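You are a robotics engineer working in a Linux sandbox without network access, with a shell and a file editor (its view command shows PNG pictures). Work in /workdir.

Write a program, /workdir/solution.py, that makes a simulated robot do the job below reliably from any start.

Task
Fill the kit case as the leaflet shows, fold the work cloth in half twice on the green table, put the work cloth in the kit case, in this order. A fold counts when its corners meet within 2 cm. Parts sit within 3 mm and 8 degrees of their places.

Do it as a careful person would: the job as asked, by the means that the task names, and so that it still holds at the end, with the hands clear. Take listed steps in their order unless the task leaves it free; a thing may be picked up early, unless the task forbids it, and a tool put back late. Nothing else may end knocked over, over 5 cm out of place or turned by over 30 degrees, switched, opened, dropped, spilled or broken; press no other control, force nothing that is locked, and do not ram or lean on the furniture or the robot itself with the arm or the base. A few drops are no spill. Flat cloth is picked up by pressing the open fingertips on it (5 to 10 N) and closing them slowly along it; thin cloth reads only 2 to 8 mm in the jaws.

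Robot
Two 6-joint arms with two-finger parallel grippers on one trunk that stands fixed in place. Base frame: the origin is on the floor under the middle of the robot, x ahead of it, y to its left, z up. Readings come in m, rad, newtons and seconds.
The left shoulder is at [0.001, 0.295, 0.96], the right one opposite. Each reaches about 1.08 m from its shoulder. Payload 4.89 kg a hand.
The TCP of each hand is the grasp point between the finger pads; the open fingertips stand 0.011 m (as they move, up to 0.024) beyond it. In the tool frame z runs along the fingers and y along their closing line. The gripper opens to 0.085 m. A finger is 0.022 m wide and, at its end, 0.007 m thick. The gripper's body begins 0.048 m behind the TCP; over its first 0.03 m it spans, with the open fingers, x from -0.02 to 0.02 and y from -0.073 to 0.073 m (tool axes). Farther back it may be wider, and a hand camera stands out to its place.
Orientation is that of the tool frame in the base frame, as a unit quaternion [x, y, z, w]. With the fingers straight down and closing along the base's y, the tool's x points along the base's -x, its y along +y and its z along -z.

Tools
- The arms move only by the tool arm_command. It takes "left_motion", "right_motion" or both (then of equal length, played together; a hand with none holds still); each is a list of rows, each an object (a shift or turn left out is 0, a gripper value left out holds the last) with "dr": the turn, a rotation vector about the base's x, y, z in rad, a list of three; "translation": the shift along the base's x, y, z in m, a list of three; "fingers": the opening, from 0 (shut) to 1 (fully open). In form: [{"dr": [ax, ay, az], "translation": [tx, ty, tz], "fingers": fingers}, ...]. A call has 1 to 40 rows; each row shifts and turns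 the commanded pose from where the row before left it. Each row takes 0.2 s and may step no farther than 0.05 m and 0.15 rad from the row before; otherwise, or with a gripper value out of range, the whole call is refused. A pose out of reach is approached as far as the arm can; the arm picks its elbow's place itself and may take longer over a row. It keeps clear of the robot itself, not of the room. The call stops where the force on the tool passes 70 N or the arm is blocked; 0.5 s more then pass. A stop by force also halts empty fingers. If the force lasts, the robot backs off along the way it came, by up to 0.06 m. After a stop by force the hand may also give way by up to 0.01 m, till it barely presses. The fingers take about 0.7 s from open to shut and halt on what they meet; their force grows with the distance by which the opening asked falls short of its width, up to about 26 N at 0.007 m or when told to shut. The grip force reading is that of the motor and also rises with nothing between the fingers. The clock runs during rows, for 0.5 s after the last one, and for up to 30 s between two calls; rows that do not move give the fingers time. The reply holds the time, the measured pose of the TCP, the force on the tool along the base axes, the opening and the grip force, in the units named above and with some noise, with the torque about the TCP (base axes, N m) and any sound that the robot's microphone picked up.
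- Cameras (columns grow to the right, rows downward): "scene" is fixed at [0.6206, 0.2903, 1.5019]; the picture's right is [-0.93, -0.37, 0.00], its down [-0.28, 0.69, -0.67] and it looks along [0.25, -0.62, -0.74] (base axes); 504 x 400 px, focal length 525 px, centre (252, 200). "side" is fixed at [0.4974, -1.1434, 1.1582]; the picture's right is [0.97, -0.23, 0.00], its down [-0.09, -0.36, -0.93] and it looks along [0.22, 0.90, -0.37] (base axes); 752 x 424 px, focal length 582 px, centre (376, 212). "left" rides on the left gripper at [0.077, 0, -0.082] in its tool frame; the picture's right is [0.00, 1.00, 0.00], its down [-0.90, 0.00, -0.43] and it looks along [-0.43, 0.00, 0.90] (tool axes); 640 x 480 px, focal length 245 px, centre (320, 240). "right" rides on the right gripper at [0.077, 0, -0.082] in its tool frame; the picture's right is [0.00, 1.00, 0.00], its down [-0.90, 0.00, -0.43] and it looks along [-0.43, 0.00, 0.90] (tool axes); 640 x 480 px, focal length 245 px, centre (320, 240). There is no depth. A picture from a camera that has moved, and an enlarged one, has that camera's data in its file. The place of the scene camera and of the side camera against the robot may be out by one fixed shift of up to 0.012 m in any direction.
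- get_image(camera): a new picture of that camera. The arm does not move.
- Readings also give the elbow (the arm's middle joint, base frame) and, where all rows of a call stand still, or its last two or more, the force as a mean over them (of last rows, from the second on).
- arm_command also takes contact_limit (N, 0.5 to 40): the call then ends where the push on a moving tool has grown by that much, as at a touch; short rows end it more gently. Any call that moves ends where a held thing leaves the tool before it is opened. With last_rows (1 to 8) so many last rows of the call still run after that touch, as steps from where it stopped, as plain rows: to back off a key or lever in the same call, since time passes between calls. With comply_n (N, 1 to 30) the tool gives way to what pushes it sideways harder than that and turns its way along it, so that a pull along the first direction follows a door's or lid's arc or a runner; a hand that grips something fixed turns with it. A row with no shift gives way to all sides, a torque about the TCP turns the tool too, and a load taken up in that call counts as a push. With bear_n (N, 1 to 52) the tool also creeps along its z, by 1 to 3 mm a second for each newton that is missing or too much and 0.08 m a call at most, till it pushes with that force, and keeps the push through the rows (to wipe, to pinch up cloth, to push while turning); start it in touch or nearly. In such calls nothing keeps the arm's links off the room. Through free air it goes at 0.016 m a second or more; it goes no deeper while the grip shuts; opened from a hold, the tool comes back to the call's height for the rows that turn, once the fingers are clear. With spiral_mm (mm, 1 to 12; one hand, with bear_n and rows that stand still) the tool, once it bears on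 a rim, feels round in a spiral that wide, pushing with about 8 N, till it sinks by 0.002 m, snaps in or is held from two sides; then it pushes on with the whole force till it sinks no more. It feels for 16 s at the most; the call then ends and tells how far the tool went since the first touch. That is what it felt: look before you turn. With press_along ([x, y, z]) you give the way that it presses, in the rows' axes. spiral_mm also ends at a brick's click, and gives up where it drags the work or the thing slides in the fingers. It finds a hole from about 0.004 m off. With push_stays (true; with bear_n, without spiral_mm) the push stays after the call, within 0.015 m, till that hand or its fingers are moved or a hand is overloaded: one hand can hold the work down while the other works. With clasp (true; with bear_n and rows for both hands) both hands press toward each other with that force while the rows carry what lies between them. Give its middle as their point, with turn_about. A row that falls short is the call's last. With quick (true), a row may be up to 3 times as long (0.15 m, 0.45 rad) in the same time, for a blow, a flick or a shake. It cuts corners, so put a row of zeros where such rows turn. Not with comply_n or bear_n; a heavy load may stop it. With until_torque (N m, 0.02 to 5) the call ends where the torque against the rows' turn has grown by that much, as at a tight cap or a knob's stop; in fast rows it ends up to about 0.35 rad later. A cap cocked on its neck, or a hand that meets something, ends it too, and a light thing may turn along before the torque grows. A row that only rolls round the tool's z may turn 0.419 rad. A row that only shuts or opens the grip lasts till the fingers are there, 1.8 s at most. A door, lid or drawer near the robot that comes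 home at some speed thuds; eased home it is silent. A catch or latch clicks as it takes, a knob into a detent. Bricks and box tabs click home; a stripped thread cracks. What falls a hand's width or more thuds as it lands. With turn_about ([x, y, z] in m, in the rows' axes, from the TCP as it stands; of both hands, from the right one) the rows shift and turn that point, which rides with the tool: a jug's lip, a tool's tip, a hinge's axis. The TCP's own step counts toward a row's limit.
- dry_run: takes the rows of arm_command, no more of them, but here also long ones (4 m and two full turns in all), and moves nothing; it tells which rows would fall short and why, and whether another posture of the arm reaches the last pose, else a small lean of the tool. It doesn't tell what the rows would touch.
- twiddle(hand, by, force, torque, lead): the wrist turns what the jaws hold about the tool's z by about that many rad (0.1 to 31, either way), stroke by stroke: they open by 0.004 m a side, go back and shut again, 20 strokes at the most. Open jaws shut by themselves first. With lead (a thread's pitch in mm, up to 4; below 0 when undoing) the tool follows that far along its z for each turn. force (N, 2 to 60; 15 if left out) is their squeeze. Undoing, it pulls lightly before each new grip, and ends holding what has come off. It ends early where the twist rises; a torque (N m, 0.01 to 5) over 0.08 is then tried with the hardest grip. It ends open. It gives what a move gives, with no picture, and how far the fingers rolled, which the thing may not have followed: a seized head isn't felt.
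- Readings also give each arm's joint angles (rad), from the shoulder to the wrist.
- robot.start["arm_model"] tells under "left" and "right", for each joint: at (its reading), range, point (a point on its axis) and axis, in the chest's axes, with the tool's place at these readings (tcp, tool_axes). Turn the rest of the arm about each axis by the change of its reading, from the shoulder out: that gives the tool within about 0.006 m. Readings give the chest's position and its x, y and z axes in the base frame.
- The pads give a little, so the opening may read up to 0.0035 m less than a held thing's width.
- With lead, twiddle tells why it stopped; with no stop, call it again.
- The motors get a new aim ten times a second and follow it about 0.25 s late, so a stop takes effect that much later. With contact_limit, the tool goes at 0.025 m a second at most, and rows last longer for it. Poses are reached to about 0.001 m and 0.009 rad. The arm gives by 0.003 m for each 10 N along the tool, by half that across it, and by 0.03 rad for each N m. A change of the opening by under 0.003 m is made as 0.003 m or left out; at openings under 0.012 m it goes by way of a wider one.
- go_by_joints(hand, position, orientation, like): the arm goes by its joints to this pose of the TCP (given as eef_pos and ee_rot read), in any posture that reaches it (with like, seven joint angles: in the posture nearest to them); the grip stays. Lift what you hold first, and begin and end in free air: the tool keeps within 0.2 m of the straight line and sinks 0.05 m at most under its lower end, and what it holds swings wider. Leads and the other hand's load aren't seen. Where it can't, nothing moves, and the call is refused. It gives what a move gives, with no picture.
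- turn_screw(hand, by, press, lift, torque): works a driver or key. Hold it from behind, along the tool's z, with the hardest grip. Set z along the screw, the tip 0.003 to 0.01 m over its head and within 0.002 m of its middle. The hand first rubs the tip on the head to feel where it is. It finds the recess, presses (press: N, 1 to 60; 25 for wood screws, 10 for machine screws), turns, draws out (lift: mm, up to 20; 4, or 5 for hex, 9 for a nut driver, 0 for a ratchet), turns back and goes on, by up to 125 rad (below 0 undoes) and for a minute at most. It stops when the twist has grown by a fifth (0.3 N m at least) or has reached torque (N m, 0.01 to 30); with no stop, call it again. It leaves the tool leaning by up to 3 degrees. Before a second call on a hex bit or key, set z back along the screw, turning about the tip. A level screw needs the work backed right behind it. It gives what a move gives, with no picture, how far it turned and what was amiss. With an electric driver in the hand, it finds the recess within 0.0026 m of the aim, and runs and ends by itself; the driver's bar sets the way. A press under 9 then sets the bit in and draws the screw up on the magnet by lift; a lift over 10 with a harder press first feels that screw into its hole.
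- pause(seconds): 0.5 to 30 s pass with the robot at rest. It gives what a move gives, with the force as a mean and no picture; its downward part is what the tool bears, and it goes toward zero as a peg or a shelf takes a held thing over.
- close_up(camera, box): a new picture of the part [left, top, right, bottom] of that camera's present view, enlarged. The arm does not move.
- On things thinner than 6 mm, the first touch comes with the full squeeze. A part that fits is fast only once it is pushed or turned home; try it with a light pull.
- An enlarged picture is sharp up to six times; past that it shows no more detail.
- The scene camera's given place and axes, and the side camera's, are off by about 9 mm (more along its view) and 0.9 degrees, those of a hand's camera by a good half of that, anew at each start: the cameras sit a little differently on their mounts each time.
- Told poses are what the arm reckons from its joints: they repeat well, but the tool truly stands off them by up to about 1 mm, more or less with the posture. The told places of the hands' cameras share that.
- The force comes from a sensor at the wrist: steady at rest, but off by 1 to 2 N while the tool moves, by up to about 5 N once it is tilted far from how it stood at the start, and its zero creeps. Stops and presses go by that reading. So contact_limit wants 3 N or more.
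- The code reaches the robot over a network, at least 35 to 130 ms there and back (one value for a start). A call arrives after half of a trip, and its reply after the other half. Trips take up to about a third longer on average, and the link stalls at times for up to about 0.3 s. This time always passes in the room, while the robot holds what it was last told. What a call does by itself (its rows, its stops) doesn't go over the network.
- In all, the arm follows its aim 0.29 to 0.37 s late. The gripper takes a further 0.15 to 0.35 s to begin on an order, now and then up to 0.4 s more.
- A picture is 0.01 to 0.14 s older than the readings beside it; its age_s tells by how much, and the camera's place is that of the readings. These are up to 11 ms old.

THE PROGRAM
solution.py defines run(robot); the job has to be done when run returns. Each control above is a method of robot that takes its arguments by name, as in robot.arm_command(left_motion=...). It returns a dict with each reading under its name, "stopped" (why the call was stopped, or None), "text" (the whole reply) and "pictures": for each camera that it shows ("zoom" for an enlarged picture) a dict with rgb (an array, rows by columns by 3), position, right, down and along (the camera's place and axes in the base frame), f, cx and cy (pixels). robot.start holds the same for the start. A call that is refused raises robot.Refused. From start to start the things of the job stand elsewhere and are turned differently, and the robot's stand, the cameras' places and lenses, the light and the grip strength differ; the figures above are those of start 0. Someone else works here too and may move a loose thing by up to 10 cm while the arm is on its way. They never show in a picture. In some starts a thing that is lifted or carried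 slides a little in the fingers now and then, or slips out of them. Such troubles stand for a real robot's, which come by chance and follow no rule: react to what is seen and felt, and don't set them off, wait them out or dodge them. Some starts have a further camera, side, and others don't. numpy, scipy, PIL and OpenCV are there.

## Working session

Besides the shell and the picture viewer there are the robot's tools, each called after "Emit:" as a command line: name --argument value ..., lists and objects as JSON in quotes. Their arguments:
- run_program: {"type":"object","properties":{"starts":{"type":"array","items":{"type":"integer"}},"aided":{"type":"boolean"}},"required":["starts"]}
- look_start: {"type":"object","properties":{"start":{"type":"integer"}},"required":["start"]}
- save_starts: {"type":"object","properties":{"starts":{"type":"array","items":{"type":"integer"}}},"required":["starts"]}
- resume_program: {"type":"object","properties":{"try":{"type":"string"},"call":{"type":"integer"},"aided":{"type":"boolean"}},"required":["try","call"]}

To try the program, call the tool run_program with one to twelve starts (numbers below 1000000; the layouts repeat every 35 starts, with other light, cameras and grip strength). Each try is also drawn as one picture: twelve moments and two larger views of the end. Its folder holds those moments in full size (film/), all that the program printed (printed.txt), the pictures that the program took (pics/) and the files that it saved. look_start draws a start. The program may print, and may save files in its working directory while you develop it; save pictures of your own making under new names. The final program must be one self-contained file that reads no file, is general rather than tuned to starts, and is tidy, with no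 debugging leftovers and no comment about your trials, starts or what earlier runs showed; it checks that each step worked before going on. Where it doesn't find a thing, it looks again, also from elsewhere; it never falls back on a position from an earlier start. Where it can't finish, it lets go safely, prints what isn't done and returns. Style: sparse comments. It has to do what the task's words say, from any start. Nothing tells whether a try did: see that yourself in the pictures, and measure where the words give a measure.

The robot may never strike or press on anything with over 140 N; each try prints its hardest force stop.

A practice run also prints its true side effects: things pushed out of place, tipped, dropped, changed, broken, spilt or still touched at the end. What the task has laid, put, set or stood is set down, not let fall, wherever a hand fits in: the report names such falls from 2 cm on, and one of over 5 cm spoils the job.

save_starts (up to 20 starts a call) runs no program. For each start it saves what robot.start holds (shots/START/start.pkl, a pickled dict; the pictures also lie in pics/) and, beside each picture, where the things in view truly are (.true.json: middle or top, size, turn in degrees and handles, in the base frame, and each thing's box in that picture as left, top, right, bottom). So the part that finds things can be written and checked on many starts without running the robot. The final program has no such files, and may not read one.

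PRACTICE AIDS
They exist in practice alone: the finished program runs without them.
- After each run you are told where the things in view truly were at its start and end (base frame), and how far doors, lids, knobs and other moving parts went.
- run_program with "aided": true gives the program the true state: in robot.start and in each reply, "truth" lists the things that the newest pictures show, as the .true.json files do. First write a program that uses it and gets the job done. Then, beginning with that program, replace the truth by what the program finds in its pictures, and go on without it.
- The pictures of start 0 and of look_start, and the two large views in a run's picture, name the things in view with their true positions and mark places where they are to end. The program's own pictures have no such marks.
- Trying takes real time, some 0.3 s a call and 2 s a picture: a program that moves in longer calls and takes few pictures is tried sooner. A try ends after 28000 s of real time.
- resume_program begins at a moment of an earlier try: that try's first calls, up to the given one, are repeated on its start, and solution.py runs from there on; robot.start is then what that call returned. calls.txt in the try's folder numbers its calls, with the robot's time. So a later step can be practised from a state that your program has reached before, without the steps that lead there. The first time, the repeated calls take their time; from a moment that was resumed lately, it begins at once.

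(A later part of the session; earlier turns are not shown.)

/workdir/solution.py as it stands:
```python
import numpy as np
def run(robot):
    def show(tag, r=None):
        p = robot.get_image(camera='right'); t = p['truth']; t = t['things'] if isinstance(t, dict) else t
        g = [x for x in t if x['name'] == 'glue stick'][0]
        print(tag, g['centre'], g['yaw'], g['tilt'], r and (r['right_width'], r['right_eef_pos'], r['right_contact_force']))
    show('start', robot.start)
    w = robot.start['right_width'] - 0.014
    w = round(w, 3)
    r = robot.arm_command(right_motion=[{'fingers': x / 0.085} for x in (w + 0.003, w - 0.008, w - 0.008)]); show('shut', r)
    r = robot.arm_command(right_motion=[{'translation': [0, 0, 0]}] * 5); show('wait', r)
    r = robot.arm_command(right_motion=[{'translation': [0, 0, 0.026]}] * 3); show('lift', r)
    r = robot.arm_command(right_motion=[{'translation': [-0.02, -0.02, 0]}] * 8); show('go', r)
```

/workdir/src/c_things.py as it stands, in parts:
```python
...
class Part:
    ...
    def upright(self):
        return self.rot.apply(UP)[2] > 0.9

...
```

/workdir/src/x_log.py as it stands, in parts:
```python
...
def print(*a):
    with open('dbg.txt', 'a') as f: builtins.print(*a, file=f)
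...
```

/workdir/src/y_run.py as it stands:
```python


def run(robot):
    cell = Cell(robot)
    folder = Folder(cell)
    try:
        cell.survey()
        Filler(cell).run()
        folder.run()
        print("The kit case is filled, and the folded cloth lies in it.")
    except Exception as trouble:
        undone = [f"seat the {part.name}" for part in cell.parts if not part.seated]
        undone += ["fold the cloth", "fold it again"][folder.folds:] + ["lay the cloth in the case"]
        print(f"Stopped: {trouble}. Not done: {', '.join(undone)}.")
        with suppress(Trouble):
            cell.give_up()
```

```bash
cd /workdir && cat src/b_view.py; sed -n '1,/^class Cloth/p' src/c_things.py; cat final.sh
```

```text
def chroma(rgb):
    logs = np.log(rgb + np.float32(4))
    return logs[..., [0, 2]] - logs[..., [1]]


def likeness(rgb, colour):
    """1 at the colour (two log ratios, then the leeway in saturation and in hue), falling to 0."""
    off = (chroma(rgb) - np.float32(colour[:2])) @ np.float32(turn(np.arctan2(colour[1], colour[0])) / colour[2:])
    return np.exp(-np.sum(off ** 2, axis=-1) ** 2 / 8)


def burnt(picture):
    """The share of overexposed pixels."""
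    return np.mean(picture["rgb"].max(axis=2) > 252)


def level(xy, z):
    xy = np.asarray(xy, float)
    return np.concatenate([xy, np.broadcast_to(z, xy.shape[:-1])[..., None]], axis=-1)


class View:
    """A hand-camera picture with its geometry; mount is the camera's error on its bracket."""

    def __init__(self, picture, mount, gain=1.0):
        self.rgb = np.minimum(picture["rgb"] * np.float32(gain), np.float32(255 * np.min(gain)))
        self.f = picture["f"]
        self.centre = np.array([picture["cx"], picture["cy"]]) - 0.5
        self.told_eye = np.array(picture["position"], float)
        self.told_axes = Rotation.from_matrix([picture["right"], picture["down"], picture["along"]])
        self.hidden = np.zeros(self.rgb.shape[:2], np.uint8)
        self.remount(mount)

    def remount(self, mount):
        self.eye = self.told_eye + self.told_axes.inv().apply(mount[:3])
        self.axes = (Rotation.from_rotvec(mount[3:6]) * self.told_axes).as_matrix()

    def project(self, points):
        d = (np.asarray(points) - self.eye) @ self.axes.T
        return self.centre + self.f * d[..., :2] / np.maximum(d[..., 2:], 1e-3)

    def locate(self, pixels, z):
        flat = (np.asarray(pixels, float) - self.centre) / self.f
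        rays = flat @ self.axes[:2] + self.axes[2]
        return self.eye + rays * ((z - self.eye[2]) / np.minimum(rays[..., 2:], -1e-3))

    def scale(self, point):
        """Pixels to the metre at that point."""
        return self.f / max((point - self.eye) @ self.axes[2], 0.02)

    def cover(self, solids, margin=0.001):
        """Mask of the pixels that these convex solids take up."""
        mask = np.zeros(self.rgb.shape[:2], np.uint8)
        for solid in solids:
            hull = cv2.convexHull(np.clip(self.project(solid), -1e4, 1e4).astype(np.int32))
            cv2.fillConvexPoly(mask, hull, 1)
            cv2.polylines(mask, [hull], True, 1, max(1, int(2 * margin * self.scale(solid.mean(axis=0)))))
        return mask

    def clear(self, pixels, mask=None):
        mask = self.hidden if mask is None else mask
        u, v = np.moveaxis(np.clip(pixels, 0, np.array(mask.shape[::-1]) - 1).astype(int), -1, 0)
        return self.inside(pixels) & (mask[v, u] == 0)

    def inside(self, pixels, margin=2):
        return np.all((pixels >= margin) & (pixels <= np.array(self.rgb.shape[1::-1]) - 1 - margin), axis=-1)

    def sample(self, pixels, layer=None):
        layer = self.rgb if layer is None else layer
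        grid = np.asarray(pixels, np.float32)
        return cv2.remap(layer, grid[..., 0], grid[..., 1], cv2.INTER_LINEAR, borderMode=cv2.BORDER_REPLICATE)

    def plan(self, corner, shape, cell, z, yaw=0.0):
        """The picture laid flat at height z; rows run along x, columns along y."""
        xy = np.moveaxis(np.indices(shape), 0, -1) * cell @ turn(yaw).T + corner
        pixels = self.project(level(xy, z))
        return self.sample(pixels), self.clear(pixels)

    def edges(self, layer, points, tangents, reach):
        """Finds the edge across a contour: a fall to its right in a plain layer, any step in a coloured one."""
        at = self.project(points)
        along = self.project(points + 1e-4 * tangents) - at
        normal = along[:, ::-1] * [-1, 1] / (np.linalg.norm(along, axis=1, keepdims=True) + 1e-12)
        steps = np.arange(-reach - 2, reach + 2.1, 0.5)
        profile = self.sample(at[:, None] + steps[:, None] * normal[:, None], layer)
        fall = -2 * ndimage.gaussian_filter1d(profile, 2, axis=1, order=1, mode="nearest")
        if fall.ndim == 3:
            fall = np.linalg.norm(fall, axis=2)
        peaks = (fall >= np.roll(fall, 1, 1)) & (fall >= np.roll(fall, -1, 1))
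        worth = np.sqrt(np.maximum(fall, 0)) * peaks / (1 + (steps / reach) ** 2)
        k, i = np.arange(len(at)), 4 + worth[:, 4:-4].argmax(axis=1)
        before, peak, after = fall[k, i - 1], fall[k, i], fall[k, i + 1]
        found = peaks[k, i] & self.inside(at, reach + 2) & self.clear(at)
        offset = steps[i] + 0.25 * (after - before) / np.maximum(2 * peak - before - after, 1e-6)
        return at + np.where(found, offset, 0)[:, None] * normal, normal, np.where(found, peak, 0)

    def silhouette(self, points, count=72):
        """Points spread round the outline of a convex solid, with their tangents."""
        pixels = self.project(points)
        ring = cv2.convexHull(pixels.astype(np.float32), returnPoints=False).ravel()
        following = np.roll(ring, -1)
        ends = np.r_[0, np.cumsum(np.linalg.norm(pixels[following] - pixels[ring], axis=1))]
        spot = np.interp((np.arange(count) + 0.5) / count * ends[-1], ends, np.arange(len(ends)))
        k = spot.astype(int)
        sides = points[following[k]] - points[ring[k]]
        return points[ring[k]] + (spot - k)[:, None] * sides, sides / np.linalg.norm(sides, axis=1, keepdims=True)


def balance(view):
    """Gains that give the green table, the commonest colour in front of the robot, its own colour."""
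    flat, seen = view.plan([0.63, -0.55], (60, 160), 0.005, TABLE)
    pixels = flat[seen & (flat[..., 1] > 70) & (flat.max(axis=2) < 250)]
    ratios = chroma(pixels)
    counts, a, b = np.histogram2d(*ratios.T, bins=60, range=[(-0.45, 0.15), (-0.4, 0.2)])
    i, j = np.unravel_index(ndimage.gaussian_filter(counts, 2).argmax(), counts.shape)
    return TABLE_COLOUR / np.median(pixels[np.linalg.norm(ratios - [a[i], b[j]], axis=1) < 0.04], axis=0)


def circle(radius, count=36):
    angles = np.linspace(0, 2 * np.pi, count, endpoint=False)
    out = heading(angles).T
    return radius * out, out @ turn(np.pi / 2).T


def rectangle(half, count=10):
    """Points along the four sides, anticlockwise and clear of the corners, with their tangents."""
    side = np.c_[np.ones(count), np.linspace(-0.85, 0.85, count)]
    turns = [turn(k * np.pi / 2).T for k in range(4)]
    return np.vstack([side @ t for t in turns]) * half, np.repeat([t[1] for t in turns], count, axis=0)


class Part:
    """A part of the kit: its shape, the coloured ring or disc near its top, its pocket and where it is."""

    def __init__(self, name, size, bevel, colour, mark, pocket, taper=None):
        self.name, self.colour, self.mark = name, np.array(colour), np.array(mark) / 1000
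        self.half, self.height = np.array(size[:2]) / 2000, size[2] / 1000
        self.round = size[0] == size[1]
        self.pocket, self.hole = np.array(pocket) / 1000, self.half + (0.0006 if self.round else 0.0012)
        rim = circle(1)[0] if self.round else np.array([[1, 1], [1, -1], [-1, 1], [-1, -1]])
        b, shoulder = bevel / 1000, self.height - (taper or bevel) / 1000
        self.solid = np.vstack([level(rim * (self.half - inset), z)
                                for inset, z in ((b, 0), (0, b), (0, shoulder), (b, self.height))])
        self.pos, self.rot = None, Rotation.identity()
        self.seated = False

    def upright(self):
        return self.rot.apply(UP)[2] > 0.9

    def body(self):
        return self.pos + self.rot.apply(self.solid)

    def middle(self):
        return self.pos + self.rot.apply(UP * self.height / 2)

    def pocket_rim(self):
        points, tangents = circle(self.hole[0]) if self.round else rectangle(self.hole)
        return points + self.pocket, tangents

    def in_pocket(self, xy):
        d = np.abs(xy - self.pocket)
        return self.hole[0] - np.hypot(*d.T) if self.round else (self.hole - d).min(axis=-1)


def kit():
    """The parts in the leaflet's order, with their pockets in the case's frame (mm)."""
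    return [
        Part("mint spool", (28.8, 28.8, 44), 0.5, (-0.145, -0.005, 0.055, 0.04), (9, 13.4, 37.6), (-62, -26)),
        Part("rose spool", (28.8, 28.8, 44), 0.5, (0.36, 0.17, 0.14, 0.06), (9, 13.4, 37.6), (-62, 26)),
        Part("blue bead tube", (21.8, 21.8, 56), 0.6, (-0.52, 0.63, 0.28, 0.15), (0, 10.5, 56), (-62, -72)),
        Part("amber bead tube", (21.8, 21.8, 56), 0.6, (0.5, -1.0, 0.22, 0.1), (0, 10.5, 56), (-62, 72)),
        Part("wax block", (23.6, 39.6, 32), 1.5, (0.18, -0.82, 0.22, 0.06), (0, 11.5, 32), (-123, -67)),
        Part("clasp tin", (42, 42, 30), 1.3, (0.0, 0.02, 0.06, 0.05), (0, 20.7, 29.5), (-123, 68)),
        Part("glue stick", (15.6, 15.6, 62), 1.0, (1.08, -0.13, 0.28, 0.12), (0, 7, 62), (-123, -18), taper=16),
        Part("needle case", (15.8, 15.8, 52), 2.0, (0.52, -0.27, 0.13, 0.06), (0, 7.5, 51), (-123, 18)),
    ]


class Frame:
    """A place and a turn on the table."""

    def __init__(self, xy, yaw):
        self.xy, self.yaw = np.array(xy), yaw

    def world(self, local):
        return np.asarray(local) @ turn(self.yaw).T + self.xy

    def local(self, xy):
        return (np.asarray(xy)[..., :2] - self.xy) @ turn(self.yaw)


class Case(Frame):
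    """The kit case; its x runs from the foam to the cloth bay."""

    HALF = np.array([0.16, 0.10])
    FOAM_MIDDLE, FOAM_HALF = np.array([-0.0935, 0.0]), np.array([0.062, 0.0957])
    BAY, BAY_HALF = np.array([0.064, 0.0]), np.array([0.089, 0.095])

    def borders(self, view, parts, wood_only):
        """The visible borders of the wood in the case's frame, with the wood on their left."""
        inner, along = rectangle(self.FOAM_HALF, 16)
        outer = rectangle(self.HALF - 0.0007, 16)[0]
        within = np.sum((self.local(view.eye) - outer) * (along @ turn(np.pi / 2).T), axis=1) > 0
        points = [level(inner + self.FOAM_MIDDLE, np.where(along[:, 1] > 0.5, FOAM, RIM)),
                  level(outer, np.where(within, RIM, TABLE + 0.002))]
        tangents = [-along, along]
        for part in parts:
            rim, along = part.pocket_rim()
            for z, other in ((FOAM, FLOOR), (FLOOR, FOAM)) * (not part.seated):
                depth = part.in_pocket(self.local(view.locate(view.project(level(self.world(rim), z)), other)))
                seen = (depth > 0) | (depth < -0.0022) & (z == FOAM and not wood_only)
                points.append(level(rim[seen], z))
                tangents.append(along[seen])
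        return np.vstack(points), np.vstack(tangents)

    def measure(self, view, parts, reach):
        """The edges found near the borders, and how many there should be."""
        rough = reach > 0.0015
        points, tangents = self.borders(view, parts, rough)
        layer = (view.rgb[..., 0] - 0.7 * view.rgb[..., 2]) / 100 if rough else np.log(view.rgb + 20)
        pixels = max(2.0, reach * view.scale(level(self.world(self.FOAM_MIDDLE), FOAM)))
        found, normal, strength = view.edges(layer, level(self.world(points[:, :2]), points[:, 2]),
                                             level(tangents @ turn(self.yaw).T, 0), pixels)
        covered = view.cover([part.body() for part in parts if part.pos is not None], 0.0015)
        shown = view.clear(found, covered | view.hidden)
        good = shown & (strength > 0.02)
        return (points[good], found[good], normal[good]), shown.sum()

    def misfit(self, view, points, found, normal):
        wall = np.any(np.abs(points[:, :2] - self.FOAM_MIDDLE) > self.FOAM_HALF - 0.001, axis=1)
        off = view.project(level(self.world(points[:, :2]), points[:, 2])) - found
        return np.sum(off * normal, axis=1) * np.where(wall, 0.4, 1)

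    def refine(self, view, parts, reaches=(0.005, 0.002, 0.0012, 0.0008)):
        """Fits the case to one view; returns the share of its visible borders that agree."""
        scale = view.scale(level(self.world(self.FOAM_MIDDLE), FOAM))
        for reach in reaches:
            (edges, count), start = self.measure(view, parts, reach), np.array([*self.xy, self.yaw])
            if len(edges[0]) < 12:
                return 0
            fit = least_squares(lambda q: np.r_[Case(q[:2], q[2]).misfit(view, *edges), (q - start) * [100, 100, 30]],
                                start, loss="cauchy", f_scale=max(0.4, reach * scale / 5), x_scale=1e-3)
            self.xy, self.yaw = fit.x[:2], fit.x[2]
        return np.sum(np.abs(fit.fun[:-3]) < max(0.8, 0.0004 * scale)) / max(count, 40)


def find_case(view, near, span):
    """Matches the pattern of dark foam and wood over places and turns."""
    cell, size = 0.002, 181
    count = int(2 * span / cell) + size
    corner = np.asarray(near) - count // 2 * cell
    flat, seen = view.plan(corner, (count, count), cell, FOAM)
    foam = likeness(flat, FOAM_COLOUR) * (flat[..., 1] < 110) * (flat[..., 1] > 35)
    around = likeness(flat, TABLE_GREEN) + likeness(flat, TRAY_COLOUR) * (flat[..., 1] > 150)
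    layers = np.float32(np.dstack([foam - likeness(flat, WOOD_COLOUR), -around]) * seen[..., None])
    grid = (np.moveaxis(np.indices((size, size)), 0, -1) - size // 2) * cell
    best = (0.0, None)
    for yaw in np.arange(-45, 46, 2.5) * DEG:
        local = grid @ turn(yaw)
        inside = np.all(np.abs(local) < Case.HALF, axis=-1)
        pattern = inside * np.where(local[..., 0] > 0, -0.3, -1.0)
        pattern[np.all(np.abs(local - Case.FOAM_MIDDLE) < Case.FOAM_HALF, axis=-1)] = 1
        score = cv2.matchTemplate(layers, np.float32(np.dstack([pattern, inside])), cv2.TM_CCORR) / abs(pattern).sum()
        if score.max() > best[0]:
            peak = np.array(np.unravel_index(score.argmax(), score.shape))
            best = (score.max(), Case(corner + (peak + size // 2) * cell, yaw))
    return best[1] if best[0] > 0.2 else None


def pocket_floors(view, case, parts):
    """Pairs the patches of wood that show through the foam with the nearest pockets."""
    ratios = chroma(cv2.GaussianBlur(view.rgb, (0, 0), 1.5))
    _, _, stats, pixels = cv2.connectedComponentsWithStats(np.uint8(ratios[..., 0] - ratios[..., 1] > 0.25))
    sizes = np.sqrt(stats[:, cv2.CC_STAT_AREA]) / view.scale(level(case.world(Case.FOAM_MIDDLE), FOAM))
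    pixels = pixels[(sizes > 0.005) & (sizes < 0.05)]
    pockets = level([part.pocket for part in parts], (FOAM + FLOOR) / 2)
    gaps, nearest = cKDTree(pockets[:, :2]).query(case.local(view.locate(pixels, pockets[0, 2])))
    return pockets[nearest[gaps < 0.016]], pixels[gaps < 0.016]


def fit_mount(views, case, parts):
    """Finds the camera's error on its bracket from views of the empty pockets, and with it the case."""
    def placed(q):
        for view in views:
            view.remount(q[:6])
        return Case(q[6:8], q[8])

    def by_floors(q):
        case = placed(q)
        return np.concatenate([(view.project(level(case.world(points[:, :2]), points[:, 2])) - pixels).ravel()
                               for view, (points, pixels) in zip(views, floors)] + [100 * q[:6]])

    def by_edges(q):
        case = placed(q)
        return np.concatenate([case.misfit(view, *found) for view, found in zip(views, edges)] + [15 * q[:6]])

    q = np.r_[np.zeros(6), case.xy, case.yaw]
    cases = [find_case(view, case.xy, 0.04) or case for view in views]
    for _ in range(3):
        floors = [pocket_floors(view, c, parts) for view, c in zip(views, cases)]
        q = least_squares(by_floors, q, loss="cauchy", f_scale=4, x_scale=1e-3).x
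        cases = [placed(q)] * len(views)
    for reach in (0.002, 0.0012, 0.0008):
        case = placed(q)
        edges = [case.measure(view, parts, reach)[0] for view in views]
        q = least_squares(by_edges, q, loss="cauchy", f_scale=400 * reach, x_scale=1e-3).x
    case = placed(q)
    agreeing = [np.sum(np.abs(case.misfit(view, *found)) < 1) for view, found in zip(views, edges)]
    return (q[:6], case) if min(agreeing) > 150 else None


def contour(view, part, pos, rot):
    """The part's outline in this view, and the ring of a spool's thread, in the part's own frame."""
    points, tangents = view.silhouette(pos + rot.apply(part.solid))
    points, tangents = rot.inv().apply(points - pos), rot.inv().apply(tangents)
    if part.mark[0] > 0 and unit(view.eye - pos) @ rot.apply(UP) > 0.6:
        ring, along = circle(part.mark[1], 28)
        points, tangents = np.vstack([points, level(ring, part.mark[2])]), np.vstack([tangents, level(along, 0)])
    return points, tangents


def fit_part(view, part, pos, rot, moves, reaches=(0.002, 0.001, 0.0006)):
    """Fits the outline by the given moves (shift, turn about the middle); returns the share that agrees too."""
    logs, scale, hub = np.log(view.rgb + 20), view.scale(pos), UP * part.height / 2

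    def moved(q):
        new = Rotation.from_rotvec(q @ moves[:, 3:]) * rot
        return pos + q @ moves[:, :3] + rot.apply(hub) - new.apply(hub), new

    for reach in reaches:
        points, tangents = contour(view, part, pos, rot)
        found, normal, strength = view.edges(logs, pos + rot.apply(points), rot.apply(tangents), max(2, reach * scale))
        good = strength > 0.012

        def misfit(q):
            p, r = moved(q)
            return np.r_[np.sum((view.project(p + r.apply(points)) - found) * normal, axis=1)[good], q]

        fit = least_squares(misfit, np.zeros(len(moves)), loss="cauchy", f_scale=max(0.4, reach * scale / 4),
                            x_scale=1e-3)
        pos, rot = moved(fit.x)
    return pos, rot, np.sum(np.abs(fit.fun[:good.sum()]) < max(0.7, 0.0003 * scale)) / len(points)


def grain(rgb, blur):
    """Direction of the edges as (cos, sin) of the doubled angle, near unit length wherever there is one."""
    logs = cv2.GaussianBlur(np.log(rgb + 20), (0, 0), blur)
    gx, gy = (cv2.Sobel(logs, cv2.CV_32F, *order) * blur / 8 for order in ((1, 0), (0, 1)))
    xx, yy, xy = (gx * gx).sum(axis=2), (gy * gy).sum(axis=2), (gx * gy).sum(axis=2)
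    return np.dstack([xx - yy, 2 * xy]) / (xx + yy + 0.02 ** 2)[..., None]


def support(view, field, points, tangents):
    """How well the picture's edges run along each of several contours."""
    at = view.project(points)
    along = view.project(points + 1e-4 * tangents) - at
    double = 2 * np.arctan2(along[..., 1], along[..., 0])
    seen = view.sample(at, field)
    return -np.mean((seen[..., 0] * np.cos(double) + seen[..., 1] * np.sin(double)) * view.clear(at), axis=-1)


def mark_share(view, part, pos, rot):
    """How much the part's top looks as it should; the grey tin is known by the lettering on its lid."""
    radii = np.linspace(part.mark[0] + 0.001, part.mark[1] - 0.0015, 8)
    pixels = view.project(pos + level([circle(r, 32)[0] for r in radii], part.mark[2]) @ rot.as_matrix().T)
    rgb = view.sample(pixels)
    share = np.mean(likeness(rgb, part.colour) * view.inside(pixels) * (rgb.max(axis=-1) > 35))
    if part.colour[0] == 0:
        steps = np.abs(np.diff(rgb[..., 1]))
        share *= np.clip(steps[2:4].mean() / (0.9 * steps[5:].mean() + 0.5) - 1, 0, 1)
    return float(share)


def ground(view, part, pos):
    """Height of what the part rests on, told by the colour beside its foot."""
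    ring = circle(part.half.max() + 0.002)[0]
    ring = ring[ring @ unit((view.eye - pos)[:2]) > 0]
    rgb = view.sample(view.project(pos + level(ring, 0))[None])[0]
    shares = {TRAY: likeness(rgb, TRAY_COLOUR), TABLE: likeness(rgb, TABLE_GREEN),
              FLOOR: likeness(rgb, WOOD_COLOUR), TABLE + 0.002: likeness(rgb, CLOTH_COLOUR)}
    return max(shares, key=lambda z: shares[z].mean())


def find_round(view, part, near, span):
    """Looks for a round part standing within span of near; returns score, place and turn."""
    cell, (inner, outer, height) = 0.001, part.mark
    count, corner = int(2 * span / cell) + 51, np.asarray(near[:2]) - span - 25 * cell
    flat, seen = view.plan(corner, (count, count), cell, TRAY + height)
    down, across = (np.indices((51, 51)) - 25) * cell
    radius, double = np.hypot(down, across), 2 * np.arctan2(down, across)
    disc, ring = (radius >= inner) & (radius < outer - 0.0005), np.abs(radius - outer) < 0.0008
    field = grain(flat, 0.9) * seen[..., None]
    edge = sum(cv2.filter2D(field[..., i], -1, ring * f(double) / ring.sum()) for i, f in enumerate((np.cos, np.sin)))
    score = cv2.filter2D(likeness(flat, part.colour) * seen, -1, disc / disc.sum()) * (0.1 + np.maximum(edge, 0))
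    score = np.pad(score[25:-25, 25:-25], 25)
    peaks = np.argwhere((score == ndimage.maximum_filter(score, 15)) & (score > max(0.04, 0.4 * score.max())))
    best, rot = (0.0, None, None), about_z(yaw_of(part.rot))
    shifts = level(np.mgrid[-5:6, -5:6].reshape(2, -1).T * 0.001, 0)
    for peak in sorted(peaks, key=lambda p: -score[tuple(p)])[:4]:
        pos = level(corner + peak * cell, TRAY)
        field = grain(view.rgb, max(0.8, 0.0006 * view.scale(pos)))
        points, tangents = contour(view, part, pos, rot)
        pos += shifts[support(view, field, pos + rot.apply(points) + shifts[:, None], rot.apply(tangents)).argmax()]
        pos = view.locate(view.project(pos + UP * part.height / 2), ground(view, part, pos) + part.height / 2)
        pos, _, share = fit_part(view, part, pos - UP * part.height / 2, rot, SLIDE[:2])
        best = max(best, (share * mark_share(view, part, pos, rot), pos, rot), key=lambda t: t[0])
    return best


def find_block(view, part, near, span):
    """Fits the block's outline to each patch of its colour; returns score, place and turn."""
    yellow = cv2.GaussianBlur(np.maximum(likeness(view.rgb, part.colour), likeness(view.rgb, WAX_GLARE)), (0, 0), 1.5)
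    patches, count = ndimage.label(yellow > 0.45)
    ways, best = circle(1, 24)[0], (0.0, None, None)
    for k in np.argsort(-np.bincount(patches.ravel())[1:])[:min(count, 3)]:
        pixels = np.argwhere(patches == k + 1)[:, ::-1]
        pos = view.locate(pixels.mean(axis=0), TRAY + part.height / 2) - UP * part.height / 2
        if np.abs(pos[:2] - near[:2]).max() > span + 0.01 or len(pixels) < (0.018 * view.scale(pos)) ** 2:
            continue
        z, extent = ground(view, part, pos), (pixels @ ways.T).max(axis=0)

        def misfit(q):
            return (view.project(level(q[:2], z) + about_z(q[2]).apply(part.solid)) @ ways.T).max(axis=0) - extent

        q = min((least_squares(misfit, [*pos[:2], yaw], loss="soft_l1", x_scale=[1, 1, 50]) for yaw in (0, 1, 2)),
                key=lambda fit: fit.cost).x
        pos, rot, share = fit_part(view, part, level(q[:2], z), about_z(q[2]), SLIDE, (0.0012, 0.0006))
        filled = yellow[view.cover([pos + rot.apply(part.solid)], 0) > 0].mean()
        best = max(best, (share * filled, pos, rot), key=lambda t: t[0])
    return best


def find_standing(view, part, near, span):
    return (find_round if part.round else find_block)(view, part, near, span)


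def table_edges(view, case):
    """The x of the table's near edge and the y of its right edge."""
    cell, corner = 0.002, np.array([0.4, case.xy[1] - 0.7])
    flat, seen = view.plan(corner, (300, 400), cell, TABLE)
    top = cv2.GaussianBlur(likeness(flat, TABLE_GREEN) + likeness(flat, CLOTH_COLOUR), (0, 0), 1) > 0.5
    top = ndimage.binary_opening(top & seen, iterations=3)
    if top.sum() * cell ** 2 < 0.05:
        return None
    first = [np.percentile(top.argmax(axis=k)[top.any(axis=k)], 25) for k in (0, 1)]
    return corner + np.array(first) * cell + 0.002


class Cloth(Frame):
#!/bin/sh
cd /workdir; cat src/[a-w]_*.py src/y_run.py > solution.py; python3 -c "import solution"; awk 'length>120{print FILENAME": "FNR}' solution.py; wc -l solution.py
```

```bash
cd /workdir && python3 - <<'EOF'
p='src/c_things.py'; s=open(p).read()
s=s.replace('''    def upright(self):
        return self.rot.apply(UP)[2] > 0.9

''','')
open(p,'w').write(s)
EOF
./final.sh; python3 - <<'EOF'
import ast,re
s=open('/workdir/solution.py').read(); t=ast.parse(s)
names=set()
for n in ast.walk(t):
    if isinstance(n,(ast.FunctionDef,ast.ClassDef)): names.add(n.name)
    if isinstance(n,ast.Name) and isinstance(n.ctx,ast.Store): names.add(n.id)
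    if isinstance(n,ast.Attribute) and isinstance(n.ctx,ast.Store): names.add(n.attr)
    if isinstance(n,ast.arg): names.add(n.arg)
    if isinstance(n,ast.alias): names.add((n.asname or n.name))
print([n for n in names if len(re.findall(r'\b'+n+r'\b',s))<2])
print([l for l in s.split('\n') if '#' in l or 'truth' in l or 'open(' in l])
EOF
cp solution.py old/solution_069.py; md5sum solution.py; cat > fin.py <<'EOF'
"""check an unaided run from the pasted reports"""
EOF
ls runs/058_start100
```

```text
1424 solution.py
['area']
['        # Too thick a grip means that a drooping layer was turned under; with less overhang it droops less.']
5d9ecc5a913326d86a56da83d9f3fd3b  solution.py
calls.txt
film
film.png
pics
printed.txt
solution.py
```

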